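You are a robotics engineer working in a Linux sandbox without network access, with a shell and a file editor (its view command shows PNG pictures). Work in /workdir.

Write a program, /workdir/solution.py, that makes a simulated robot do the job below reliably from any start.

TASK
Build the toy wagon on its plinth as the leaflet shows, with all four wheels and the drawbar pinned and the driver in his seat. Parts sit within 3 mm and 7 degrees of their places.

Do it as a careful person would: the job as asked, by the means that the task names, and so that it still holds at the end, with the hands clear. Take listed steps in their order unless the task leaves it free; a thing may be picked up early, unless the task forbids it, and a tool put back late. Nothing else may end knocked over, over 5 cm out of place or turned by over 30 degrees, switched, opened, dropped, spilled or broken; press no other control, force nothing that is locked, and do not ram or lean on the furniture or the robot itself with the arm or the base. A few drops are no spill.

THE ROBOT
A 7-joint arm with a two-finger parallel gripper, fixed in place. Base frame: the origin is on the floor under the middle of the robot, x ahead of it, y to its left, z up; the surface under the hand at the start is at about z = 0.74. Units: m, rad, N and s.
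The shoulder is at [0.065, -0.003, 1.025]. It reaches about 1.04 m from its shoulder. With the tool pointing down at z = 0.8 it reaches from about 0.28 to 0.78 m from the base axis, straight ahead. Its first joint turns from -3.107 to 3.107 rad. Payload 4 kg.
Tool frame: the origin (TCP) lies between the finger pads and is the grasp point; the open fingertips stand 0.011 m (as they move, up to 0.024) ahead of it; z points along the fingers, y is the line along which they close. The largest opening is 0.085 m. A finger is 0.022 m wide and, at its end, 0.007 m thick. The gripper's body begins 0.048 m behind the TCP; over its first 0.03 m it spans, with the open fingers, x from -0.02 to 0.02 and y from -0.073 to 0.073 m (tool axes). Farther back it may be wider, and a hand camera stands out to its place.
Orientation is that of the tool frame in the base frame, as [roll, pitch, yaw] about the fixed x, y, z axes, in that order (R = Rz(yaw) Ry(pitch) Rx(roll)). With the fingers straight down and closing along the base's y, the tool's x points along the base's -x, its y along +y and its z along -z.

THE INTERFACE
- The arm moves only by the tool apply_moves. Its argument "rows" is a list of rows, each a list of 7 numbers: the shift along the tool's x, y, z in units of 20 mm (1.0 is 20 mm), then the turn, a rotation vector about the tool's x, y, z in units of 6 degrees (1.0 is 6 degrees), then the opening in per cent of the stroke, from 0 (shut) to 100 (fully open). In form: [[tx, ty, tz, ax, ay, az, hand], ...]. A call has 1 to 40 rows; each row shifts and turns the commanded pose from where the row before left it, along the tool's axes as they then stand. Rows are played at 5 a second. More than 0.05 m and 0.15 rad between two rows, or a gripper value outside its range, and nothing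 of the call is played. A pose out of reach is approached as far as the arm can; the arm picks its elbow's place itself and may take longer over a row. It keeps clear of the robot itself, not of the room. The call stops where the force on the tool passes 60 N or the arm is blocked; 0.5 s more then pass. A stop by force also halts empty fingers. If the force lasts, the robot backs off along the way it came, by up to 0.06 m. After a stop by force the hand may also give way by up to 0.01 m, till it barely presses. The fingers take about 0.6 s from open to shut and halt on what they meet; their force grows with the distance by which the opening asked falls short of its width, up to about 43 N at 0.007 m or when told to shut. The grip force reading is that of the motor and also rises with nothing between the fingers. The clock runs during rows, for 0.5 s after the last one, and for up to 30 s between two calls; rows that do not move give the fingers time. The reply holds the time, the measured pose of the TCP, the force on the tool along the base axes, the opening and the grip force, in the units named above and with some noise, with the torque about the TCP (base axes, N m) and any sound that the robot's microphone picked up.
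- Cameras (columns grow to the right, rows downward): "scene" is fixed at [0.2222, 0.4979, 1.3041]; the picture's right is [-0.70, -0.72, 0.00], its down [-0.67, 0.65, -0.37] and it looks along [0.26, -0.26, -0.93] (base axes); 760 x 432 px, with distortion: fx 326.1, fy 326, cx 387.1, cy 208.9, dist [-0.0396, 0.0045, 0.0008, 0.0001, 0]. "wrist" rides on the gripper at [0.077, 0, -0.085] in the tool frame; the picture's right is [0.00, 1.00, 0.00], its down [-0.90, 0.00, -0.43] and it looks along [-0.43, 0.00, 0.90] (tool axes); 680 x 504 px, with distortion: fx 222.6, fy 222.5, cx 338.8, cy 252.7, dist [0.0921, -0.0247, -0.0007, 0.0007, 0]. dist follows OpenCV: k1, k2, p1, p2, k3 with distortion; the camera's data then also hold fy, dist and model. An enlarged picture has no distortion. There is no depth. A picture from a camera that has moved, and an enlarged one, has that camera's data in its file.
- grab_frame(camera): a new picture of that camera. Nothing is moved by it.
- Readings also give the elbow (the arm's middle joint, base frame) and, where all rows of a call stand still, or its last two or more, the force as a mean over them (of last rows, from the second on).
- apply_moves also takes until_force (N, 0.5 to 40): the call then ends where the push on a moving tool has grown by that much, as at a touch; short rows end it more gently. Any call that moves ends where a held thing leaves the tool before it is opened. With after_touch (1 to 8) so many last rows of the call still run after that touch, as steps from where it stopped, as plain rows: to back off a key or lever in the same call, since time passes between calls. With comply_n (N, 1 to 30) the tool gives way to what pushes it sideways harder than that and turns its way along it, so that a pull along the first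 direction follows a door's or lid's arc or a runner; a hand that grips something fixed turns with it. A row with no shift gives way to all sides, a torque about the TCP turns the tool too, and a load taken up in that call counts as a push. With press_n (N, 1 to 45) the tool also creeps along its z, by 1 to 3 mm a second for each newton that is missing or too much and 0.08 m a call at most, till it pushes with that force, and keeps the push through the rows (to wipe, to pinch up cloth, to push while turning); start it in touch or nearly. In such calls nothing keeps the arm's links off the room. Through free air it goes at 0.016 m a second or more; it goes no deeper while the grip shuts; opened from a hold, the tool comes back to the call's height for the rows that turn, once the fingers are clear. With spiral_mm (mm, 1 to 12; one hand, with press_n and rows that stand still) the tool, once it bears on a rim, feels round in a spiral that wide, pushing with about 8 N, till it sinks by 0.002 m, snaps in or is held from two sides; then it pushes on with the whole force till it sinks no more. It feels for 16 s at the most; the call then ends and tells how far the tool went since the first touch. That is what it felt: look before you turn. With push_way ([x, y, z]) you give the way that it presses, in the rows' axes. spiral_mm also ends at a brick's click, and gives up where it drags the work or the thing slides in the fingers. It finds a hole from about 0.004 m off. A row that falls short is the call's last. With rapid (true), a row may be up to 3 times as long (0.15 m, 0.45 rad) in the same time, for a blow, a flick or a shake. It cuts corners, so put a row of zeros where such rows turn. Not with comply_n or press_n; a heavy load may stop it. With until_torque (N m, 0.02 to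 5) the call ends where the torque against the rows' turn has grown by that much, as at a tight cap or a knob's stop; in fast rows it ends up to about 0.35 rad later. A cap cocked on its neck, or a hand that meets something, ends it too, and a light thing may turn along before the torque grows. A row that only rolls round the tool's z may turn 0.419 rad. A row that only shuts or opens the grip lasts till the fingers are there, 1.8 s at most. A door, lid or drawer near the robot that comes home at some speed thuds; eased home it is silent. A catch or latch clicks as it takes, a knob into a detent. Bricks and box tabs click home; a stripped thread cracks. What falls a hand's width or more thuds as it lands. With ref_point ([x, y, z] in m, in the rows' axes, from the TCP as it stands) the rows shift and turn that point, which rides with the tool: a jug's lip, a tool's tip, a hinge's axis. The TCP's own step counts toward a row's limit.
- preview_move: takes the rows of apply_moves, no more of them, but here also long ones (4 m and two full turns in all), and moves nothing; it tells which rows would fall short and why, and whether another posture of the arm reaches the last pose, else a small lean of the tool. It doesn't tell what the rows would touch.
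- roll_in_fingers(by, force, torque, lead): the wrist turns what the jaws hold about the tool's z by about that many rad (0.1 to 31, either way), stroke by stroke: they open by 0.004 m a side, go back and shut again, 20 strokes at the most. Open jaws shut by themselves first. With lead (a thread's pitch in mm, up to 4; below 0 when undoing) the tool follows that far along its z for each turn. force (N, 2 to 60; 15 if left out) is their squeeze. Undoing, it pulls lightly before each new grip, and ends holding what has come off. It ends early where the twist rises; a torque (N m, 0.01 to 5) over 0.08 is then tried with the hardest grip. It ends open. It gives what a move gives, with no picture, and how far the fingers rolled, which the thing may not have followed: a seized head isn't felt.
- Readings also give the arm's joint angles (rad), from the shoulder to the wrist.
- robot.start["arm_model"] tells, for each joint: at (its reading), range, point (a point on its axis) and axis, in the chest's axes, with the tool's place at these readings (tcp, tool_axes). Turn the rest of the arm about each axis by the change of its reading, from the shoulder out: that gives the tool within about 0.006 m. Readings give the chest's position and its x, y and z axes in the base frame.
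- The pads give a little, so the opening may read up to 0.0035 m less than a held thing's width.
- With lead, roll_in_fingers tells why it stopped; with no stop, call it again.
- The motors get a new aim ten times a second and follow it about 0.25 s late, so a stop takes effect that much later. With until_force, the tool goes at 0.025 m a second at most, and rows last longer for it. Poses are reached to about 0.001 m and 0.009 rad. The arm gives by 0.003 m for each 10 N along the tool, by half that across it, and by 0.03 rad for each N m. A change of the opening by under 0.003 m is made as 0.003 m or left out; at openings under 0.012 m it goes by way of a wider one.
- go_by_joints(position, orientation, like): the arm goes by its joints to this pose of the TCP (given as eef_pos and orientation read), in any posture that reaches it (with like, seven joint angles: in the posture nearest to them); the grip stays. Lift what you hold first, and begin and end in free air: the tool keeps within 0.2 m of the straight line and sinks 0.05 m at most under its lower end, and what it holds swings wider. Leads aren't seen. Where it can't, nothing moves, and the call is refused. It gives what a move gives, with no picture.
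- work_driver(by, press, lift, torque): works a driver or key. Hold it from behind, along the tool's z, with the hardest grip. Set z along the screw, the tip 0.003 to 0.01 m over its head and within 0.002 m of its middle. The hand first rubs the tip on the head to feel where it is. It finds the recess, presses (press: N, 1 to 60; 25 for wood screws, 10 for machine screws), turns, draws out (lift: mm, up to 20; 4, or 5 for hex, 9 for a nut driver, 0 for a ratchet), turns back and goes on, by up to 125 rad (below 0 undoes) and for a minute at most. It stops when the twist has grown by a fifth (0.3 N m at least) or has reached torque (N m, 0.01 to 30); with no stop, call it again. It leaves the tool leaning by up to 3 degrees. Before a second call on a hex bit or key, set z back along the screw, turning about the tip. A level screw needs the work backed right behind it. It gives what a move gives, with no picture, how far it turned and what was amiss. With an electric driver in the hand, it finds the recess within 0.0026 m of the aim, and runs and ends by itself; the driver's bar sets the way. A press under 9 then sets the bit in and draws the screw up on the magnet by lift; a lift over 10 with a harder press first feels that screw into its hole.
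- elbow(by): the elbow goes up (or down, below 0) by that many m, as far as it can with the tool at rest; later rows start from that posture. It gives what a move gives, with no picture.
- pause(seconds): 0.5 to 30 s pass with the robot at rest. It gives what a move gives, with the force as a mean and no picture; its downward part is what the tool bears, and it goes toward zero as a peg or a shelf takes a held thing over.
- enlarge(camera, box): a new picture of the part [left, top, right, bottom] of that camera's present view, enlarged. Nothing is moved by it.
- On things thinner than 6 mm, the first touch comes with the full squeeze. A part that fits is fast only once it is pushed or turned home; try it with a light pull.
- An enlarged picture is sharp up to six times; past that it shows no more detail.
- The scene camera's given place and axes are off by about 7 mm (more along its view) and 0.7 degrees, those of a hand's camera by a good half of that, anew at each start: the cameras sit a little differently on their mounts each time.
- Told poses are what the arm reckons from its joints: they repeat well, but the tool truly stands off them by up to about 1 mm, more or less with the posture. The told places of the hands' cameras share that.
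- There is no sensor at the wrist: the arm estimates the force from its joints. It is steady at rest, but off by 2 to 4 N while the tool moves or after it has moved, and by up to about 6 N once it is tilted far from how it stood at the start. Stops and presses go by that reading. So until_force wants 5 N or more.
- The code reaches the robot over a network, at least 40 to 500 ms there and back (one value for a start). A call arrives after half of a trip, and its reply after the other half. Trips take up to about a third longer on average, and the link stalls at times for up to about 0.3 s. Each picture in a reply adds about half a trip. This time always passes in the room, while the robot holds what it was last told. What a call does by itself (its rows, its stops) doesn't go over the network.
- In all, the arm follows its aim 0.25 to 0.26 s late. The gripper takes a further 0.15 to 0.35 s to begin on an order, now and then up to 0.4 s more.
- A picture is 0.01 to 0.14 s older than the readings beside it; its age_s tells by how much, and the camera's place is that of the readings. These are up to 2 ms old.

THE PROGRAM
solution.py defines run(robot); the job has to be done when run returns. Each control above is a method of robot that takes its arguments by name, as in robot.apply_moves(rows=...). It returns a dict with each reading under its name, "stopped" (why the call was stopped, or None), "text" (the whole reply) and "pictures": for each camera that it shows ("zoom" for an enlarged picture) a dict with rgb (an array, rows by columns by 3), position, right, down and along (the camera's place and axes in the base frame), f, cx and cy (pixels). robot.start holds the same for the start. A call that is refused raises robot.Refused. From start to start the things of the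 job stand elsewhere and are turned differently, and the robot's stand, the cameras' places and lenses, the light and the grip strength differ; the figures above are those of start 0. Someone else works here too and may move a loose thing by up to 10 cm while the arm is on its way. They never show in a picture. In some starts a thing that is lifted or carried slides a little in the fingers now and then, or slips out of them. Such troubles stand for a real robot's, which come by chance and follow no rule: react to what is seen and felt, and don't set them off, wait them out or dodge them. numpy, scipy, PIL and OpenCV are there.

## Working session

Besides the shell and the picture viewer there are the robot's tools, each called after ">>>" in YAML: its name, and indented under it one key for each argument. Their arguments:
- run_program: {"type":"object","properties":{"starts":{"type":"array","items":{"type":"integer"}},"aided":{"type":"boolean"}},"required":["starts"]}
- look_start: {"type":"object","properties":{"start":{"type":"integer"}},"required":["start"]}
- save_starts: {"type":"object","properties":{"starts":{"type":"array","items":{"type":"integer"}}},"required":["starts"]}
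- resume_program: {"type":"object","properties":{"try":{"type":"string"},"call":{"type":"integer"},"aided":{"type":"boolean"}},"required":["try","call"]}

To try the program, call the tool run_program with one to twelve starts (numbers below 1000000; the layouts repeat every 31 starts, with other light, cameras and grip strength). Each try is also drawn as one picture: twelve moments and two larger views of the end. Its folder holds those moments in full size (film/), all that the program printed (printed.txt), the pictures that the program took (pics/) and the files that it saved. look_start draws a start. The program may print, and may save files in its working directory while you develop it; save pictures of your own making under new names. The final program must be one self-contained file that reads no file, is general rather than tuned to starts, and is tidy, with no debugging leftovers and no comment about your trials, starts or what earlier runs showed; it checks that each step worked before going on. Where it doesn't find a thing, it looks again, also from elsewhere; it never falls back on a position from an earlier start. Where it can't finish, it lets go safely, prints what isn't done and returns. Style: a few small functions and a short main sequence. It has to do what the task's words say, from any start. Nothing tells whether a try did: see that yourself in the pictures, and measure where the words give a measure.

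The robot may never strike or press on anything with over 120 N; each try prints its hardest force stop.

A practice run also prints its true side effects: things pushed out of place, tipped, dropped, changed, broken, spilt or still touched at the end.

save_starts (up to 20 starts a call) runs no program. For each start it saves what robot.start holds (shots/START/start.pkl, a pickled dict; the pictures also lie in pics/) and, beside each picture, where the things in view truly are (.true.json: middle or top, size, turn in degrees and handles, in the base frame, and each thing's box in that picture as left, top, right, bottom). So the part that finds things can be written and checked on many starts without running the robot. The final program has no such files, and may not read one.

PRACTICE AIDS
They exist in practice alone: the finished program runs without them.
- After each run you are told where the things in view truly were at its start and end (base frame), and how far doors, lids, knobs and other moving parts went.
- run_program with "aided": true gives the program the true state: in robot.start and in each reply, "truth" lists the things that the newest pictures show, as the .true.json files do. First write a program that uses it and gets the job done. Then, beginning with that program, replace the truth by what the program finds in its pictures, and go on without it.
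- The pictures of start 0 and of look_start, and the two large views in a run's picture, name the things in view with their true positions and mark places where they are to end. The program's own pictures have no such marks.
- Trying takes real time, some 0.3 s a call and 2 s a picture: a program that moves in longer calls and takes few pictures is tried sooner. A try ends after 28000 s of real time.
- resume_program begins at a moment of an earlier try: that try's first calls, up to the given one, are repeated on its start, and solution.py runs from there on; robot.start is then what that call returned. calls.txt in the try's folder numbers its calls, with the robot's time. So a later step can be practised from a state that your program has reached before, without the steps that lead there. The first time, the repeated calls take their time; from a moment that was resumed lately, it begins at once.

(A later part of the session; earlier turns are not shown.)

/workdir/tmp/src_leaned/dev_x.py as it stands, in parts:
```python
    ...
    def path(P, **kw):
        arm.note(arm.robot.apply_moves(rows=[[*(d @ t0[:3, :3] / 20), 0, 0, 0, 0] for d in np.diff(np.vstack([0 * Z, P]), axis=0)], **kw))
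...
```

>>> run_program:
  starts: [9300,9302,9305,9308,9310,9314,9315,9317,9318,9319,9320,9321]

```text
start 9300: the program ran to its end; ended at 1709 s after 712 calls; force stops 0; side effects: none; picture: runs/054_start9300/film.png
truly, at the start (base frame, m): wooden linchpin middle [0.345, 0.687, 0.759], turned 57.0 degrees; wooden linchpin middle [0.373, 0.537, 0.759], turned -121.0 degrees; wooden linchpin middle [0.527, 0.524, 0.759], turned -134.0 degrees; wooden linchpin middle [0.719, 0.109, 0.759], turned 172.0 degrees; wooden linchpin middle [0.707, 0.172, 0.759], turned -102.0 degrees; wagon wheel middle [0.394, 0.476, 0.783], turned 41.0 degrees; wagon wheel middle [0.462, 0.535, 0.783], turned 41.0 degrees; wagon wheel middle [0.65, 0.181, 0.783], turned 41.0 degrees; wagon wheel middle [0.718, 0.24, 0.783], turned 41.0 degrees; turned stake middle [0.304, 0.597, 0.789], turned -49.0 degrees; turned stake middle [0.338, 0.626, 0.789], turned -49.0 degrees; turned stake middle [0.334, 0.563, 0.789], turned -49.0 degrees; turned stake middle [0.368, 0.592, 0.789], turned -49.0 degrees; side rail middle [0.541, 0.191, 0.757], turned 102.0 degrees; side rail middle [0.468, 0.131, 0.757], turned -135.0 degrees; drawbar middle [0.186, 0.497, 0.757], turned -90.0 degrees
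truly, at the end (base frame, m): wooden linchpin middle [0.495, 0.305, 0.812], turned 21.0 degrees; wooden linchpin middle [0.565, 0.263, 0.79], turned 29.0 degrees; wooden linchpin middle [0.464, 0.38, 0.79], turned 32.0 degrees; wooden linchpin middle [0.659, 0.344, 0.79], turned -130.0 degrees; wooden linchpin middle [0.557, 0.461, 0.79], turned 75.0 degrees; wagon wheel middle [0.475, 0.368, 0.787], turned -139.0 degrees; wagon wheel middle [0.568, 0.449, 0.787], turned -139.0 degrees; wagon wheel middle [0.554, 0.276, 0.787], turned 41.0 degrees; wagon wheel middle [0.647, 0.357, 0.787], turned 41.0 degrees; turned stake middle [0.537, 0.378, 0.837], turned -95.0 degrees; turned stake middle [0.574, 0.336, 0.837], turned -17.0 degrees; turned stake middle [0.642, 0.395, 0.837], turned 28.0 degrees; turned stake middle [0.605, 0.437, 0.837], turned -126.0 degrees; side rail middle [0.608, 0.365, 0.864], turned -50.0 degrees; side rail middle [0.571, 0.408, 0.864], turned 131.0 degrees; drawbar middle [0.465, 0.279, 0.792], turned -49.0 degrees
The wagon is built.

start 9302: the program ran to its end; ended at 1772 s after 764 calls; force stops 0; side effects: none; picture: runs/054_start9302/film.png
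truly, at the start (base frame, m): wooden linchpin middle [0.092, 0.427, 0.759], turned 34.0 degrees; wooden linchpin middle [0.159, 0.541, 0.759], turned -101.0 degrees; wooden linchpin middle [0.143, 0.353, 0.759], turned 153.0 degrees; wooden linchpin middle [0.576, 0.149, 0.759], turned -170.0 degrees; wooden linchpin middle [0.357, 0.305, 0.759], turned 23.0 degrees; wagon wheel middle [0.234, 0.502, 0.783], turned 50.0 degrees; wagon wheel middle [0.292, 0.57, 0.783], turned 50.0 degrees; wagon wheel middle [0.532, 0.25, 0.783], turned 50.0 degrees; wagon wheel middle [0.59, 0.319, 0.783], turned 50.0 degrees; turned stake middle [0.127, 0.607, 0.789], turned -40.0 degrees; turned stake middle [0.156, 0.641, 0.789], turned -40.0 degrees; turned stake middle [0.161, 0.578, 0.789], turned -40.0 degrees; turned stake middle [0.19, 0.612, 0.789], turned -40.0 degrees; side rail middle [0.675, 0.32, 0.757], turned -66.0 degrees; side rail middle [0.696, 0.159, 0.757], turned 116.0 degrees; drawbar middle [0.19, 0.686, 0.757], turned -126.0 degrees
truly, at the end (base frame, m): wooden linchpin middle [0.318, 0.417, 0.79], turned -118.0 degrees; wooden linchpin middle [0.36, 0.347, 0.812], turned -35.0 degrees; wooden linchpin middle [0.397, 0.512, 0.79], turned -96.0 degrees; wooden linchpin middle [0.516, 0.413, 0.79], turned -94.0 degrees; wooden linchpin middle [0.436, 0.318, 0.79], turned 62.0 degrees; wagon wheel middle [0.331, 0.406, 0.787], turned 50.0 degrees; wagon wheel middle [0.41, 0.501, 0.787], turned 50.0 degrees; wagon wheel middle [0.423, 0.329, 0.787], turned 50.0 degrees; wagon wheel middle [0.503, 0.424, 0.787], turned 50.0 degrees; turned stake middle [0.433, 0.391, 0.837], turned -84.0 degrees; turned stake middle [0.391, 0.427, 0.837], turned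 -70.0 degrees; turned stake middle [0.491, 0.46, 0.837], turned -86.0 degrees; turned stake middle [0.448, 0.496, 0.837], turned -70.0 degrees; side rail middle [0.419, 0.462, 0.864], turned -40.0 degrees; side rail middle [0.462, 0.425, 0.864], turned 141.0 degrees; drawbar middle [0.335, 0.317, 0.792], turned -39.0 degrees
Setback: things have moved at the linchpin
Setback: the linchpin has slipped out of the fingers
The wagon is built.

start 9305: the program ran to its end; ended at 1920 s after 867 calls; force stops 0; side effects: none; picture: runs/054_start9305/film.png
truly, at the start (base frame, m): wooden linchpin middle [0.131, 0.479, 0.759], turned -59.0 degrees; wooden linchpin middle [-0.024, 0.631, 0.759], turned -126.0 degrees; wooden linchpin middle [0.251, 0.398, 0.759], turned 76.0 degrees; wooden linchpin middle [0.492, 0.118, 0.759], turned 40.0 degrees; wooden linchpin middle [0.513, 0.382, 0.759], turned 40.0 degrees; wagon wheel middle [0.221, 0.548, 0.783], turned 51.0 degrees; wagon wheel middle [0.278, 0.618, 0.783], turned 51.0 degrees; wagon wheel middle [0.525, 0.303, 0.783], turned 51.0 degrees; wagon wheel middle [0.581, 0.373, 0.783], turned 51.0 degrees; turned stake middle [0.112, 0.651, 0.789], turned -39.0 degrees; turned stake middle [0.14, 0.686, 0.789], turned -39.0 degrees; turned stake middle [0.147, 0.623, 0.789], turned -39.0 degrees; turned stake middle [0.175, 0.658, 0.789], turned -39.0 degrees; side rail middle [0.642, 0.359, 0.757], turned -22.0 degrees; side rail middle [0.691, 0.204, 0.757], turned 159.0 degrees; drawbar middle [0.249, 0.468, 0.757], turned -38.0 degrees
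truly, at the end (base frame, m): wooden linchpin middle [0.385, 0.562, 0.79], turned 108.0 degrees; wooden linchpin middle [0.351, 0.397, 0.812], turned -154.0 degrees; wooden linchpin middle [0.307, 0.466, 0.79], turned -93.0 degrees; wooden linchpin middle [0.427, 0.369, 0.79], turned -113.0 degrees; wooden linchpin middle [0.505, 0.465, 0.79], turned 60.0 degrees; wagon wheel middle [0.32, 0.455, 0.787], turned -129.0 degrees; wagon wheel middle [0.398, 0.552, 0.787], turned -129.0 degrees; wagon wheel middle [0.414, 0.379, 0.787], turned 51.0 degrees; wagon wheel middle [0.492, 0.476, 0.787], turned -129.0 degrees; turned stake middle [0.38, 0.477, 0.837], turned -68.0 degrees; turned stake middle [0.423, 0.442, 0.837], turned -9.0 degrees; turned stake middle [0.48, 0.512, 0.837], turned -83.0 degrees; turned stake middle [0.436, 0.547, 0.837], turned -70.0 degrees; side rail middle [0.408, 0.512, 0.864], turned -39.0 degrees; side rail middle [0.451, 0.477, 0.864], turned 141.0 degrees; drawbar middle [0.326, 0.367, 0.792], turned -39.0 degrees
Setback: things have moved at the linchpin
Setback: things have moved at the linchpin
Setback: the fingers have missed the linchpin
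Setback: the fingers have missed the linchpin
Setback: the arm does not get where it should
Setback: the arm does not get where it should
The wagon is built.

start 9308: the program ran to its end; ended at 1649 s after 812 calls; force stops 0; side effects: none; picture: runs/054_start9308/film.png
truly, at the start (base frame, m): wooden linchpin middle [0.285, 0.734, 0.759], turned 44.0 degrees; wooden linchpin middle [0.333, 0.626, 0.759], turned 10.0 degrees; wooden linchpin middle [0.273, 0.554, 0.759], turned -80.0 degrees; wooden linchpin middle [0.639, 0.066, 0.759], turned -107.0 degrees; wooden linchpin middle [0.676, 0.092, 0.759], turned 110.0 degrees; wagon wheel middle [0.323, 0.526, 0.783], turned 42.0 degrees; wagon wheel middle [0.39, 0.586, 0.783], turned 42.0 degrees; wagon wheel middle [0.584, 0.236, 0.783], turned 42.0 degrees; wagon wheel middle [0.651, 0.296, 0.783], turned 42.0 degrees; turned stake middle [0.231, 0.645, 0.789], turned -48.0 degrees; turned stake middle [0.265, 0.675, 0.789], turned -48.0 degrees; turned stake middle [0.261, 0.612, 0.789], turned -48.0 degrees; turned stake middle [0.295, 0.642, 0.789], turned -48.0 degrees; side rail middle [0.516, 0.298, 0.757], turned 125.0 degrees; side rail middle [0.8, 0.172, 0.757], turned 63.0 degrees; drawbar middle [0.228, 0.442, 0.757], turned 64.0 degrees
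truly, at the end (base frame, m): wooden linchpin middle [0.426, 0.357, 0.812], turned 59.0 degrees; wooden linchpin middle [0.486, 0.514, 0.79], turned -82.0 degrees; wooden linchpin middle [0.589, 0.399, 0.79], turned -127.0 degrees; wooden linchpin middle [0.393, 0.432, 0.79], turned -104.0 degrees; wooden linchpin middle [0.497, 0.316, 0.79], turned -104.0 degrees; wagon wheel middle [0.405, 0.419, 0.787], turned -138.0 degrees; wagon wheel middle [0.497, 0.501, 0.787], turned -138.0 degrees; wagon wheel middle [0.485, 0.329, 0.787], turned 42.0 degrees; wagon wheel middle [0.577, 0.412, 0.787], turned -138.0 degrees; turned stake middle [0.467, 0.431, 0.837], turned -78.0 degrees; turned stake middle [0.504, 0.389, 0.837], turned 42.0 degrees; turned stake middle [0.571, 0.449, 0.837], turned 117.0 degrees; turned stake middle [0.534, 0.491, 0.837], turned -93.0 degrees; side rail middle [0.5, 0.46, 0.864], turned -48.0 degrees; side rail middle [0.537, 0.419, 0.864], turned 132.0 degrees; drawbar middle [0.396, 0.33, 0.792], turned -48.0 degrees
Setback: the linchpin does not go in
Setback: the fingers have missed the linchpin
The wagon is built.

start 9310: the program ran to its end; ended at 1421 s after 649 calls; force stops 0; side effects: none; picture: runs/054_start9310/film.png
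truly, at the start (base frame, m): wooden linchpin middle [0.139, 0.678, 0.759], turned -175.0 degrees; wooden linchpin middle [0.203, 0.743, 0.759], turned 58.0 degrees; wooden linchpin middle [0.108, 0.455, 0.759], turned -159.0 degrees; wooden linchpin middle [0.692, 0.177, 0.759], turned 18.0 degrees; wooden linchpin middle [0.577, 0.107, 0.759], turned 128.0 degrees; wagon wheel middle [0.278, 0.52, 0.783], turned 52.0 degrees; wagon wheel middle [0.334, 0.59, 0.783], turned 52.0 degrees; wagon wheel middle [0.585, 0.279, 0.783], turned 52.0 degrees; wagon wheel middle [0.64, 0.349, 0.783], turned 52.0 degrees; turned stake middle [0.167, 0.621, 0.789], turned -38.0 degrees; turned stake middle [0.195, 0.657, 0.789], turned -38.0 degrees; turned stake middle [0.203, 0.593, 0.789], turned -38.0 degrees; turned stake middle [0.231, 0.629, 0.789], turned -38.0 degrees; side rail middle [0.803, 0.201, 0.757], turned -42.0 degrees; side rail middle [0.572, 0.407, 0.757], turned 80.0 degrees; drawbar middle [0.41, 0.295, 0.757], turned 98.0 degrees
truly, at the end (base frame, m): wooden linchpin middle [0.409, 0.37, 0.812], turned 59.0 degrees; wooden linchpin middle [0.486, 0.343, 0.79], turned -28.0 degrees; wooden linchpin middle [0.441, 0.536, 0.79], turned -117.0 degrees; wooden linchpin middle [0.563, 0.44, 0.79], turned 132.0 degrees; wooden linchpin middle [0.364, 0.438, 0.79], turned 108.0 degrees; wagon wheel middle [0.377, 0.428, 0.787], turned 52.0 degrees; wagon wheel middle [0.454, 0.525, 0.787], turned -128.0 degrees; wagon wheel middle [0.472, 0.353, 0.787], turned 52.0 degrees; wagon wheel middle [0.549, 0.451, 0.787], turned -128.0 degrees; turned stake middle [0.436, 0.45, 0.837], turned -83.0 degrees; turned stake middle [0.48, 0.415, 0.837], turned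 -98.0 degrees; turned stake middle [0.536, 0.486, 0.837], turned -159.0 degrees; turned stake middle [0.492, 0.521, 0.837], turned -159.0 degrees; side rail middle [0.508, 0.45, 0.864], turned -38.0 degrees; side rail middle [0.464, 0.486, 0.864], turned -38.0 degrees; drawbar middle [0.385, 0.339, 0.792], turned -38.0 degrees
The wagon is built.

start 9314: the program ran to its end; ended at 1489 s after 652 calls; force stops 0; side effects: none; picture: runs/054_start9314/film.png
truly, at the start (base frame, m): wooden linchpin middle [0.356, 0.236, 0.759], turned -52.0 degrees; wooden linchpin middle [0.242, 0.289, 0.759], turned -28.0 degrees; wooden linchpin middle [0.391, 0.565, 0.759], turned -23.0 degrees; wooden linchpin middle [0.712, 0.143, 0.759], turned 74.0 degrees; wooden linchpin middle [0.435, 0.082, 0.763], turned -152.0 degrees; wagon wheel middle [0.334, 0.43, 0.783], turned 47.0 degrees; wagon wheel middle [0.395, 0.496, 0.783], turned 47.0 degrees; wagon wheel middle [0.618, 0.164, 0.783], turned 47.0 degrees; wagon wheel middle [0.68, 0.229, 0.783], turned 47.0 degrees; turned stake middle [0.232, 0.541, 0.789], turned -43.0 degrees; turned stake middle [0.263, 0.574, 0.789], turned -43.0 degrees; turned stake middle [0.265, 0.51, 0.789], turned -43.0 degrees; turned stake middle [0.295, 0.543, 0.789], turned -43.0 degrees; side rail middle [0.552, 0.055, 0.757], turned -56.0 degrees; side rail middle [0.51, 0.229, 0.757], turned 145.0 degrees; drawbar middle [0.407, 0.377, 0.757], turned -59.0 degrees
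truly, at the end (base frame, m): wooden linchpin middle [0.525, 0.237, 0.79], turned 63.0 degrees; wooden linchpin middle [0.412, 0.342, 0.79], turned -33.0 degrees; wooden linchpin middle [0.61, 0.327, 0.79], turned 104.0 degrees; wooden linchpin middle [0.451, 0.271, 0.812], turned -131.0 degrees; wooden linchpin middle [0.497, 0.433, 0.79], turned 102.0 degrees; wagon wheel middle [0.425, 0.331, 0.787], turned -133.0 degrees; wagon wheel middle [0.51, 0.421, 0.787], turned -133.0 degrees; wagon wheel middle [0.513, 0.249, 0.787], turned -133.0 degrees; wagon wheel middle [0.597, 0.339, 0.787], turned -133.0 degrees; turned stake middle [0.526, 0.31, 0.837], turned -74.0 degrees; turned stake middle [0.485, 0.348, 0.837], turned -88.0 degrees; turned stake middle [0.587, 0.375, 0.837], turned -80.0 degrees; turned stake middle [0.547, 0.414, 0.837], turned -88.0 degrees; side rail middle [0.516, 0.381, 0.864], turned -43.0 degrees; side rail middle [0.557, 0.343, 0.864], turned 137.0 degrees; drawbar middle [0.424, 0.242, 0.792], turned -43.0 degrees
The wagon is built.

start 9315: the program ran to its end; ended at 1532 s after 690 calls; force stops 0; side effects: none; picture: runs/054_start9315/film.png
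truly, at the start (base frame, m): wooden linchpin middle [0.286, -0.339, 0.763], turned -155.0 degrees; wooden linchpin middle [0.155, -0.502, 0.759], turned -13.0 degrees; wooden linchpin middle [0.116, -0.758, 0.759], turned 11.0 degrees; wagon wheel middle [0.556, -0.339, 0.783], turned -48.0 degrees; wagon wheel middle [0.617, -0.406, 0.783], turned -48.0 degrees; wagon wheel middle [0.267, -0.601, 0.783], turned -48.0 degrees; wagon wheel middle [0.328, -0.668, 0.783], turned -48.0 degrees; turned stake middle [0.675, -0.247, 0.789], turned -138.0 degrees; turned stake middle [0.705, -0.28, 0.789], turned -138.0 degrees; turned stake middle [0.642, -0.277, 0.789], turned -138.0 degrees; turned stake middle [0.672, -0.31, 0.789], turned -138.0 degrees; side rail middle [0.28, -0.675, 0.757], turned 47.0 degrees; side rail middle [0.226, -0.793, 0.757], turned -135.0 degrees; drawbar middle [0.536, -0.428, 0.757], turned 77.0 degrees; wagon seat middle [0.295, -0.544, 0.773], turned 89.0 degrees; toy driver middle [0.077, -0.66, 0.778], turned -161.0 degrees
truly, at the end (base frame, m): wooden linchpin middle [0.462, -0.411, 0.79], turned 100.0 degrees; wooden linchpin middle [0.387, -0.443, 0.812], turned -1.0 degrees; wooden linchpin middle [0.545, -0.503, 0.79], turned 74.0 degrees; wooden linchpin middle [0.43, -0.606, 0.79], turned -67.0 degrees; wooden linchpin middle [0.347, -0.515, 0.79], turned 31.0 degrees; wagon wheel middle [0.449, -0.422, 0.787], turned 132.0 degrees; wagon wheel middle [0.532, -0.514, 0.787], turned -48.0 degrees; wagon wheel middle [0.36, -0.503, 0.787], turned -48.0 degrees; wagon wheel middle [0.443, -0.595, 0.787], turned -48.0 degrees; turned stake middle [0.462, -0.484, 0.837], turned 164.0 degrees; turned stake middle [0.42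, -0.521, 0.837], turned -103.0 degrees; turned stake middle [0.48, -0.588, 0.837], turned 101.0 degrees; turned stake middle [0.522, -0.551, 0.837], turned 132.0 degrees; side rail middle [0.451, -0.555, 0.864], turned 42.0 degrees; side rail middle [0.491, -0.517, 0.864], turned -138.0 degrees; drawbar middle [0.361, -0.414, 0.792], turned -139.0 degrees
Setback: things have moved at the linchpin
The wagon is built.

start 9317: the program ran to its end; ended at 1697 s after 722 calls; force stops 0; side effects: none; picture: runs/054_start9317/film.png
truly, at the start (base frame, m): wooden linchpin middle [0.214, 0.546, 0.759], turned 146.0 degrees; wooden linchpin middle [0.256, 0.765, 0.759], turned -97.0 degrees; wooden linchpin middle [0.677, 0.104, 0.759], turned 44.0 degrees; wooden linchpin middle [0.334, 0.267, 0.759], turned 74.0 degrees; wagon wheel middle [0.282, 0.535, 0.783], turned 43.0 degrees; wagon wheel middle [0.347, 0.596, 0.783], turned 43.0 degrees; wagon wheel middle [0.549, 0.251, 0.783], turned 43.0 degrees; wagon wheel middle [0.615, 0.313, 0.783], turned 43.0 degrees; turned stake middle [0.187, 0.651, 0.789], turned -47.0 degrees; turned stake middle [0.22, 0.682, 0.789], turned -47.0 degrees; turned stake middle [0.218, 0.619, 0.789], turned -47.0 degrees; turned stake middle [0.251, 0.65, 0.789], turned -47.0 degrees; side rail middle [0.584, 0.391, 0.757], turned -74.0 degrees; side rail middle [0.713, 0.245, 0.757], turned 3.0 degrees; drawbar middle [0.078, 0.667, 0.757], turned -47.0 degrees; wagon seat middle [0.606, 0.149, 0.773], turned 161.0 degrees
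truly, at the end (base frame, m): wooden linchpin middle [0.354, 0.442, 0.79], turned -101.0 degrees; wooden linchpin middle [0.389, 0.368, 0.812], turned -95.0 degrees; wooden linchpin middle [0.551, 0.414, 0.79], turned 99.0 degrees; wooden linchpin middle [0.46, 0.33, 0.79], turned -127.0 degrees; wooden linchpin middle [0.445, 0.527, 0.79], turned 99.0 degrees; wagon wheel middle [0.366, 0.43, 0.787], turned 43.0 degrees; wagon wheel middle [0.457, 0.515, 0.787], turned -137.0 degrees; wagon wheel middle [0.449, 0.342, 0.787], turned 43.0 degrees; wagon wheel middle [0.539, 0.427, 0.787], turned 43.0 degrees; turned stake middle [0.428, 0.443, 0.837], turned -77.0 degrees; turned stake middle [0.466, 0.403, 0.837], turned 88.0 degrees; turned stake middle [0.532, 0.464, 0.837], turned -77.0 degrees; turned stake middle [0.493, 0.505, 0.837], turned 73.0 degrees; side rail middle [0.461, 0.474, 0.864], turned -47.0 degrees; side rail middle [0.499, 0.433, 0.864], turned -47.0 degrees; drawbar middle [0.359, 0.342, 0.792], turned -47.0 degrees
Setback: the linchpin has slipped out of the fingers
The wagon is built.

start 9318: the program ran to its end; ended at 1242 s after 585 calls; force stops 0; side effects: none; picture: runs/054_start9318/film.png
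truly, at the start (base frame, m): wooden linchpin middle [0.423, 0.511, 0.759], turned -48.0 degrees; wooden linchpin middle [0.399, 0.439, 0.759], turned -96.0 degrees; wooden linchpin middle [0.622, 0.595, 0.759], turned -32.0 degrees; wooden linchpin middle [0.649, -0.146, 0.759], turned 166.0 degrees; wooden linchpin middle [0.456, -0.058, 0.759], turned 117.0 degrees; wagon wheel middle [0.549, 0.36, 0.783], turned 5.0 degrees; wagon wheel middle [0.638, 0.369, 0.783], turned 5.0 degrees; wagon wheel middle [0.585, -0.028, 0.783], turned 5.0 degrees; wagon wheel middle [0.674, -0.02, 0.783], turned 5.0 degrees; turned stake middle [0.546, 0.511, 0.789], turned -85.0 degrees; turned stake middle [0.591, 0.515, 0.789], turned -85.0 degrees; turned stake middle [0.55, 0.466, 0.789], turned -85.0 degrees; turned stake middle [0.595, 0.47, 0.789], turned -85.0 degrees; side rail middle [0.665, -0.2, 0.757], turned 97.0 degrees; side rail middle [0.732, -0.09, 0.757], turned 108.0 degrees; drawbar middle [0.617, 0.279, 0.757], turned 141.0 degrees
truly, at the end (base frame, m): wooden linchpin middle [0.531, 0.163, 0.812], turned 23.0 degrees; wooden linchpin middle [0.673, 0.253, 0.79], turned -143.0 degrees; wooden linchpin middle [0.55, 0.243, 0.79], turned -129.0 degrees; wooden linchpin middle [0.563, 0.089, 0.79], turned -68.0 degrees; wooden linchpin middle [0.686, 0.099, 0.79], turned 43.0 degrees; wagon wheel middle [0.551, 0.226, 0.787], turned -175.0 degrees; wagon wheel middle [0.675, 0.236, 0.787], turned -175.0 degrees; wagon wheel middle [0.561, 0.106, 0.787], turned 5.0 degrees; wagon wheel middle [0.685, 0.116, 0.787], turned 5.0 degrees; turned stake middle [0.608, 0.198, 0.837], turned -116.0 degrees; turned stake middle [0.612, 0.142, 0.837], turned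 7.0 degrees; turned stake middle [0.702, 0.15, 0.837], turned -115.0 degrees; turned stake middle [0.698, 0.206, 0.837], turned -55.0 degrees; side rail middle [0.657, 0.146, 0.864], turned 95.0 degrees; side rail middle [0.653, 0.202, 0.864], turned 95.0 degrees; drawbar middle [0.492, 0.16, 0.792], turned -85.0 degrees
The wagon is built.

start 9319: the program ran to its end; ended at 1878 s after 780 calls; force stops 0; side effects: none; picture: runs/054_start9319/film.png
truly, at the start (base frame, m): wooden linchpin middle [0.245, 0.348, 0.759], turned 50.0 degrees; wooden linchpin middle [0.287, 0.156, 0.757], turned -112.0 degrees; wooden linchpin middle [0.443, 0.052, 0.759], turned -164.0 degrees; wagon wheel middle [0.287, 0.402, 0.783], turned 45.0 degrees; wagon wheel middle [0.35, 0.466, 0.783], turned 45.0 degrees; wagon wheel middle [0.563, 0.126, 0.783], turned 45.0 degrees; wagon wheel middle [0.626, 0.19, 0.783], turned 45.0 degrees; turned stake middle [0.188, 0.516, 0.789], turned -45.0 degrees; turned stake middle [0.22, 0.548, 0.789], turned -45.0 degrees; turned stake middle [0.22, 0.484, 0.789], turned -45.0 degrees; turned stake middle [0.252, 0.516, 0.789], turned -45.0 degrees; side rail middle [0.655, 0.036, 0.757], turned 85.0 degrees; side rail middle [0.64, 0.144, 0.757], turned -44.0 degrees; drawbar middle [0.161, 0.601, 0.757], turned 127.0 degrees; wagon seat middle [0.573, 0.225, 0.773], turned -149.0 degrees; toy driver middle [0.774, 0.058, 0.778], turned 32.0 degrees
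truly, at the end (base frame, m): wooden linchpin middle [0.45, 0.399, 0.79], turned -103.0 degrees; wooden linchpin middle [0.56, 0.29, 0.79], turned 102.0 degrees; wooden linchpin middle [0.472, 0.202, 0.79], turned -124.0 degrees; wooden linchpin middle [0.399, 0.239, 0.812], turned -108.0 degrees; wooden linchpin middle [0.363, 0.312, 0.79], turned 80.0 degrees; wagon wheel middle [0.375, 0.299, 0.787], turned -135.0 degrees; wagon wheel middle [0.462, 0.388, 0.787], turned -135.0 degrees; wagon wheel middle [0.461, 0.214, 0.787], turned -135.0 degrees; wagon wheel middle [0.548, 0.302, 0.787], turned -135.0 degrees; turned stake middle [0.476, 0.275, 0.837], turned -71.0 degrees; turned stake middle [0.436, 0.315, 0.837], turned -90.0 degrees; turned stake middle [0.539, 0.339, 0.837], turned -75.0 degrees; turned stake middle [0.5, 0.378, 0.837], turned -90.0 degrees; side rail middle [0.468, 0.347, 0.864], turned 135.0 degrees; side rail middle [0.507, 0.307, 0.864], turned -45.0 degrees; drawbar middle [0.371, 0.211, 0.792], turned -45.0 degrees
Setback: the seat has slipped out of the fingers
The wagon is built.

start 9320: the program ran to its end; ended at 1536 s after 730 calls; force stops 0; side effects: none; picture: runs/054_start9320/film.png
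truly, at the start (base frame, m): wooden linchpin middle [0.321, 0.584, 0.759], turned -53.0 degrees; wooden linchpin middle [0.175, 0.663, 0.759], turned 141.0 degrees; wooden linchpin middle [0.102, 0.479, 0.759], turned -17.0 degrees; wooden linchpin middle [0.601, 0.345, 0.759], turned -9.0 degrees; wagon wheel middle [0.281, 0.482, 0.783], turned 48.0 degrees; wagon wheel middle [0.341, 0.549, 0.783], turned 48.0 degrees; wagon wheel middle [0.569, 0.219, 0.783], turned 48.0 degrees; wagon wheel middle [0.63, 0.286, 0.783], turned 48.0 degrees; turned stake middle [0.177, 0.591, 0.789], turned -42.0 degrees; turned stake middle [0.208, 0.625, 0.789], turned -42.0 degrees; turned stake middle [0.211, 0.561, 0.789], turned -42.0 degrees; turned stake middle [0.241, 0.594, 0.789], turned -42.0 degrees; side rail middle [0.764, 0.113, 0.757], turned -77.0 degrees; side rail middle [0.4, 0.198, 0.757], turned -32.0 degrees; drawbar middle [0.161, 0.409, 0.757], turned 43.0 degrees; wagon seat middle [0.349, 0.253, 0.773], turned 147.0 degrees
truly, at the end (base frame, m): wooden linchpin middle [0.401, 0.324, 0.812], turned 143.0 degrees; wooden linchpin middle [0.475, 0.291, 0.79], turned -31.0 degrees; wooden linchpin middle [0.361, 0.395, 0.79], turned 129.0 degrees; wooden linchpin middle [0.559, 0.383, 0.79], turned 126.0 degrees; wooden linchpin middle [0.444, 0.487, 0.79], turned 126.0 degrees; wagon wheel middle [0.374, 0.383, 0.787], turned -132.0 degrees; wagon wheel middle [0.457, 0.475, 0.787], turned 48.0 degrees; wagon wheel middle [0.463, 0.302, 0.787], turned 48.0 degrees; wagon wheel middle [0.546, 0.394, 0.787], turned 48.0 degrees; turned stake middle [0.475, 0.364, 0.837], turned -88.0 degrees; turned stake middle [0.434, 0.402, 0.837], turned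 -88.0 degrees; turned stake middle [0.536, 0.431, 0.837], turned -74.0 degrees; turned stake middle [0.494, 0.468, 0.837], turned -87.0 degrees; side rail middle [0.506, 0.397, 0.864], turned -42.0 degrees; side rail middle [0.465, 0.435, 0.864], turned -42.0 degrees; drawbar middle [0.374, 0.295, 0.792], turned -42.0 degrees
Setback: the linchpin has slipped out of the fingers
Setback: the linchpin has slipped out of the fingers
The wagon is built.

start 9321: the program ran to its end; ended at 1860 s after 740 calls; force stops 0; side effects: none; picture: runs/054_start9321/film.png
truly, at the start (base frame, m): wooden linchpin middle [0.02, 0.439, 0.759], turned 176.0 degrees; wooden linchpin middle [0.391, 0.411, 0.759], turned 18.0 degrees; wooden linchpin middle [0.045, 0.497, 0.759], turned 123.0 degrees; wooden linchpin middle [0.355, 0.196, 0.759], turned 40.0 degrees; wooden linchpin middle [0.495, -0.08, 0.763], turned -177.0 degrees; wagon wheel middle [0.279, 0.406, 0.783], turned 45.0 degrees; wagon wheel middle [0.343, 0.469, 0.783], turned 45.0 degrees; wagon wheel middle [0.552, 0.128, 0.783], turned 45.0 degrees; wagon wheel middle [0.616, 0.191, 0.783], turned 45.0 degrees; turned stake middle [0.182, 0.52, 0.789], turned -45.0 degrees; turned stake middle [0.214, 0.552, 0.789], turned -45.0 degrees; turned stake middle [0.213, 0.488, 0.789], turned -45.0 degrees; turned stake middle [0.245, 0.52, 0.789], turned -45.0 degrees; side rail middle [0.709, 0.14, 0.757], turned -112.0 degrees; side rail middle [0.481, 0.176, 0.757], turned 161.0 degrees; drawbar middle [0.248, 0.232, 0.757], turned -142.0 degrees
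truly, at the end (base frame, m): wooden linchpin middle [0.551, 0.29, 0.79], turned 9.0 degrees; wooden linchpin middle [0.389, 0.241, 0.812], turned 69.0 degrees; wooden linchpin middle [0.462, 0.204, 0.79], turned 99.0 degrees; wooden linchpin middle [0.354, 0.315, 0.79], turned 55.0 degrees; wooden linchpin middle [0.443, 0.401, 0.79], turned 100.0 degrees; wagon wheel middle [0.455, 0.389, 0.787], turned 44.0 degrees; wagon wheel middle [0.45, 0.216, 0.787], turned -136.0 degrees; wagon wheel middle [0.366, 0.302, 0.787], turned -136.0 degrees; wagon wheel middle [0.539, 0.303, 0.787], turned 44.0 degrees; turned stake middle [0.466, 0.277, 0.837], turned -91.0 degrees; turned stake middle [0.427, 0.317, 0.837], turned -91.0 degrees; turned stake middle [0.531, 0.339, 0.837], turned -77.0 degrees; turned stake middle [0.492, 0.38, 0.837], turned -91.0 degrees; side rail middle [0.46, 0.348, 0.864], turned -46.0 degrees; side rail middle [0.499, 0.308, 0.864], turned -46.0 degrees; drawbar middle [0.361, 0.214, 0.792], turned -46.0 degrees
Setback: the wheel has slipped out of the fingers
Setback: the side rail has slipped out of the fingers
Setback: the linchpin has slipped out of the fingers
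Setback: things have moved at the linchpin
The wagon is built.
```

```bash
cd /workdir && md5sum solution.py tmp/solution_clean2.py; ls runs/054_start9300 runs/054_start9300/film; ls runs/054_start9300/pics | tail -5
```

```text
6a41684985eb84e551026f336cad7a07  solution.py
6a41684985eb84e551026f336cad7a07  tmp/solution_clean2.py
runs/054_start9300:
calls.txt
film
film.png
pics
printed.txt
solution.py

runs/054_start9300/film:
00_0s.png
01_44s.png
02_106s.png
03_184s.png
04_261s.png
05_391s.png
06_551s.png
07_770s.png
08_1016s.png
09_1257s.png
10_1479s.png
11_1709s.png
764_zoom.png
767_zoom.json
767_zoom.png
769_zoom.json
769_zoom.png
```

View /workdir/runs/054_start9300/film.png

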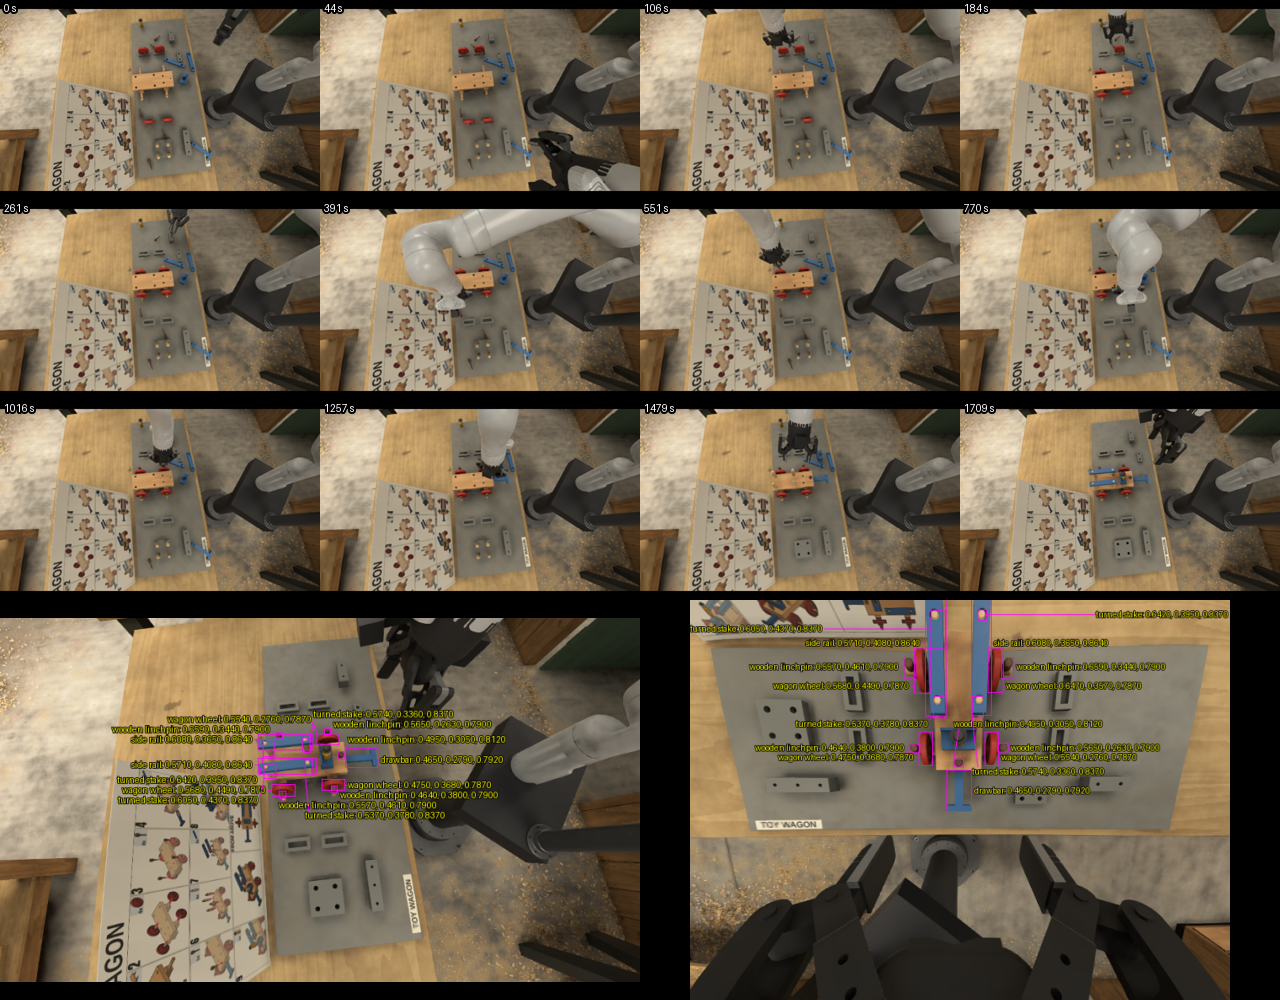

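```bash
cd /workdir && cat tmp/dbg.py | head -60; cat runs/054_start9300/pics/769_zoom.json | head -c 900; echo; sed -n 1,75p src/50_bench.py
```

```text
import sys,json,glob,time,pickle; sys.path.insert(0,'/workdir'); sys.path.insert(0,'/workdir/tmp')
from lib import *
import lib
from mont import mont
np.set_printoptions(precision=2,suppress=True,linewidth=170)
def loadpic(f):
    c=json.load(open(f.replace('.png','.json'))); c['rgb']=cv2.imread(f)[...,::-1].copy()
    for k in('position','right','down','along'): c[k]=np.array(c[k])
    return c
def overlay(view,things,others=(),gain=1.3,sc=1,im=None):
    if im is None: im=cv2.resize(np.clip(view.rgb[...,::-1]*gain,0,255).astype(np.uint8),None,fx=sc,fy=sc,interpolation=cv2.INTER_CUBIC)
    for t in things:
        p,o,g,f,gr=match_edges(t,view,[x for x in others if x is not t],0.6)
        for q,gg,ff,r in zip(view.pixels(p),g,f,gr):
            cv2.circle(im,tuple(np.round(((q+0.5)*sc-0.5)*8).astype(int)),8,(0,255,0) if ff and abs(gg)<0.3+0.8*r else (255,0,255),-1,cv2.LINE_AA,3)
    return im
def survey(s):
    d=pickle.load(open(f'/workdir/data/survey/{s}.pkl','rb'))
    V=[View(dict(rgb=v['rgb'],f=v['f'],cx=v['centre'][0],cy=v['centre'][1]),v['camera'],Thing(finger_shape(85),v['tool']),d['white']) for v in d['views']]
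    T=[]
    for v in d['views']:
        tr=v['truth']; tr=tr['things'] if isinstance(tr,dict) else tr
        for t in tr:
            c=moved(inv(d['W']),1000*np.array(t['centre']))
            if not any(n==t['name'] and norm(c-q)<9 for n,q,_ in T): T.append((t['name'],c,t))
    return d,V,T
class Rec:
    def __init__(s,run):
        s.dir='/workdir/runs/'+run; d=pickle.load(open(s.dir+'/states.pkl','rb')); s.start=d['start']; d['states']=[x for x in d['states'] if x['pos'] is not None]; s.S={x['n']:x for x in d['states']}
        F=sorted(glob.glob(s.dir+'/pics/*_zoom.png'),key=lambda f:int(f.split('/')[-1].split('_')[0]))
        k=next(i for i,f in enumerate(F) if np.allclose(json.load(open(f[:-3]+'json'))['position'],d['states'][0]['pos'],atol=1e-6))
        s.F=dict(zip(s.S,F[k:]))
    def get(s,n):
        st=s.S[n]; arm=Arm(s); arm.rebase(st['origin']); arm.mount_error=st['err']; arm.white=st['white']; arm.opening=st['opening']; arm.joints=st['joints']
        v=arm.view_of(loadpic(s.F[n])); B=Builder(arm); b=B.bench
        b.parts=[Part(KINDS[k],p) for k,p in st['parts']]
        for f,p in zip(b.fixtures,st['fix']): f.pose=p
        if st['held']:
            k,B.grasp,B.width=st['held']; B.held=Part(KINDS[k],arm.tool@B.grasp)
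        return v,B
    def raw(s,n): return cv2.imread(s.F[n])
    def truth(s,n):
        st=s.S[n]; return [(t['name'],moved(inv(st['origin']),1000*np.array(t['centre'])).round(1),t['tilt'],round(t['yaw']-heading(st['origin'][:3,0])/DEG)) for t in st['truth'] or []]
def after(run,n):
    R=Rec(run); v,B=R.get(n); st=[s for s in pickle.load(open(R.dir+'/states.pkl','rb'))['states'] if s['n']==n+1][0]
    B.bench.parts=[Part(KINDS[k],p) for k,p in st['parts']]
    for f,p in zip(B.bench.fixtures,st['fix']): f.pose=p
    return B
{"position": [0.6284, 0.2192, 0.9673], "right": [-0.7646, -0.6213, -0.1718], "down": [-0.5353, 0.4637, 0.7059], "along": [-0.3589, 0.6316, -0.6871], "f": 259.2, "cx": 293.9, "cy": 285.2, "age_s": 0.069}
# ---------------------------------------------------------------- what is where

FREE, LEVEL = (6, 6, 6, 12, 12, 12), (5, 5, 0.2, 0.3, 0.3, 10)  # spreads of a part at any pose, and of one at rest
SURE = 0.5  # the share of a part's edges that has to be seen
INNER_BOARD = Thing(Shape(100).box(*(np.array([BOARD_X, BOARD_Y]) + (5, -5)), (-1, 0)), frame(Z * BOARD))
WIDE_DECK = Thing(Shape(100).box((-125, 125), (-65, 65), (-1, 0)), frame())
STAKE_ENDS = copy(STAKE.shape)  # its long sides alone may be any straight edge
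STAKE_ENDS.edges = STAKE.shape.edges[np.abs(STAKE.shape.edges[:, 2] - 34) > 21.5]
COCKED = ((7, 11), (9, 21))  # how far out of its hole a stake may stick, and its lean there in degrees


def square(size):
    return np.ones((int(size) | 1,) * 2, np.uint8)


def outline_guesses(kind, view, evidence, pixel, level):
    """For each way that the kind can lie, the poses whose outlines take in most evidence around the pixel."""
    middle = view.at_height(pixel, level + 6)
    scale = 56 * view.grain(middle) / norm(np.ptp(kind.shape.corners, axis=0))
    window = cv2.warpAffine(evidence, np.c_[np.eye(2) * scale, 64 - pixel * scale], (128, 128))
    for up in kind.ups:
        trials = []
        for yaw in range(0, 360, 360 if kind.is_round and up[0] == 0 else 8):
            thing = Thing(kind.shape, kind.lying(up, yaw * DEG, middle - 6 * Z))
            stamp = view.draw(np.zeros((88, 88), np.float32), thing, [kind.colour], pixel - 44 / scale, scale)
            _, merit, _, spot = cv2.minMaxLoc(cv2.matchTemplate(window, stamp, cv2.TM_CCORR))
            shift = view.at_height(pixel + (np.array(spot) - 20) / scale, level + 6) - middle
            trials.append((merit / scale ** 2, Part(kind, shifted(thing.pose, shift))))
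        merits = np.array([trial[0] for trial in trials])
        peaks = np.all([merits >= np.roll(merits, k) for k in range(-6, 7)], axis=0)
        yield from (trials[k] for k in np.flatnonzero(peaks))


def tumbled_guesses(kind, evidence, middle):
    """The poses of any sort about the middle whose outlines take in most evidence in all views."""
    size, chance, windows = norm(np.ptp(kind.shape.corners, axis=0)), np.random.default_rng(0), []
    for view in sorted(evidence, key=lambda view: norm(view.eye - middle))[:2]:
        scale = 56 * view.grain(middle) / size
        corner = view.pixels(middle) - 48 / scale
        window = cv2.warpAffine(evidence[view], np.c_[np.eye(2), -corner] * scale, (96, 96))
        windows.append((view, window, corner, scale))

    def merit(pose):
        thing = Thing(kind.shape, pose @ frame(-kind.shape.middle))
        return sum(np.sum(window * view.draw(0 * window, thing, [kind.colour], *crop))
                   for view, window, *crop in windows)

    def improved(pose, spread):
        steps = chance.normal(size=(20, 2, 3)) * spread * chance.random((20, 2, 1))
        for shift, turn in steps:
            pose = max(pose, pose @ frame(shift * size / 3, turn), key=merit)
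        return pose

    def best_of(poses):
        for count in (20, 14, 10, 8, 6, 4):
            poses = [improved(pose, count / 60) for pose in sorted(poses, key=merit)[-count:]]
        return poses

    rough = best_of([frame(middle, turn) for turn in Rotation.from_quat(chance.normal(size=(500, 4))).as_rotvec()])
    fine = best_of([rough[-1] @ frame(turn=turn) for turn in Rotation.create_group("O").as_rotvec()])
    return [Part(kind, pose @ frame(-kind.shape.middle)) for pose in rough + fine]


def crossing(evidence, view, pixel):
    """The point behind a pixel at which the other views show most evidence too, or None if there is none."""
    points, support = np.array([view.at_height(pixel, height) for height in np.arange(BENCH + 5, 60, 3)]), 0
    for other in (other for other in evidence if other is not view):
        marks = cv2.GaussianBlur(np.maximum(evidence[other], 0), (0, 0), min(5 / other.grain(points[0]), 25))
        support += cv2.remap(marks, np.float32(other.pixels(points[None])), None, cv2.INTER_LINEAR)[0]
    return points[np.argmax(support)] if np.max(support) > 0.15 else None


def edge_guesses(view, is_bare, level):
    """The lying stakes whose outlines have most edges under them, where the view shows bare wood at that level."""
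    logs, trials = np.where(is_bare[..., None], np.log(view.blurred(1.0) + 5), np.nan), []
```

```bash
cd /workdir && cat > tmp/ends.py <<'P'
import glob,sys,cv2,numpy as np,os
run=sys.argv[1]; k=int(sys.argv[2])
tiles=[]
for d in sorted(glob.glob(f'runs/{run}_start*')):
    fs=sorted(glob.glob(d+'/pics/*_zoom.png'),key=lambda f:int(os.path.basename(f).split('_')[0]))
    im=cv2.imread(fs[k]); im=cv2.resize(im,(500,370),interpolation=cv2.INTER_AREA)
    cv2.putText(im,d.split('start')[1],(5,22),0,0.7,(0,255,255),2); tiles.append(im)
while len(tiles)%3: tiles.append(tiles[0]*0)
cv2.imwrite('tmp/ends.png',np.vstack([np.hstack(tiles[i:i+3]) for i in range(0,len(tiles),3)]))
P
python3 tmp/ends.py 054 -1
```

```text
(no output)
```

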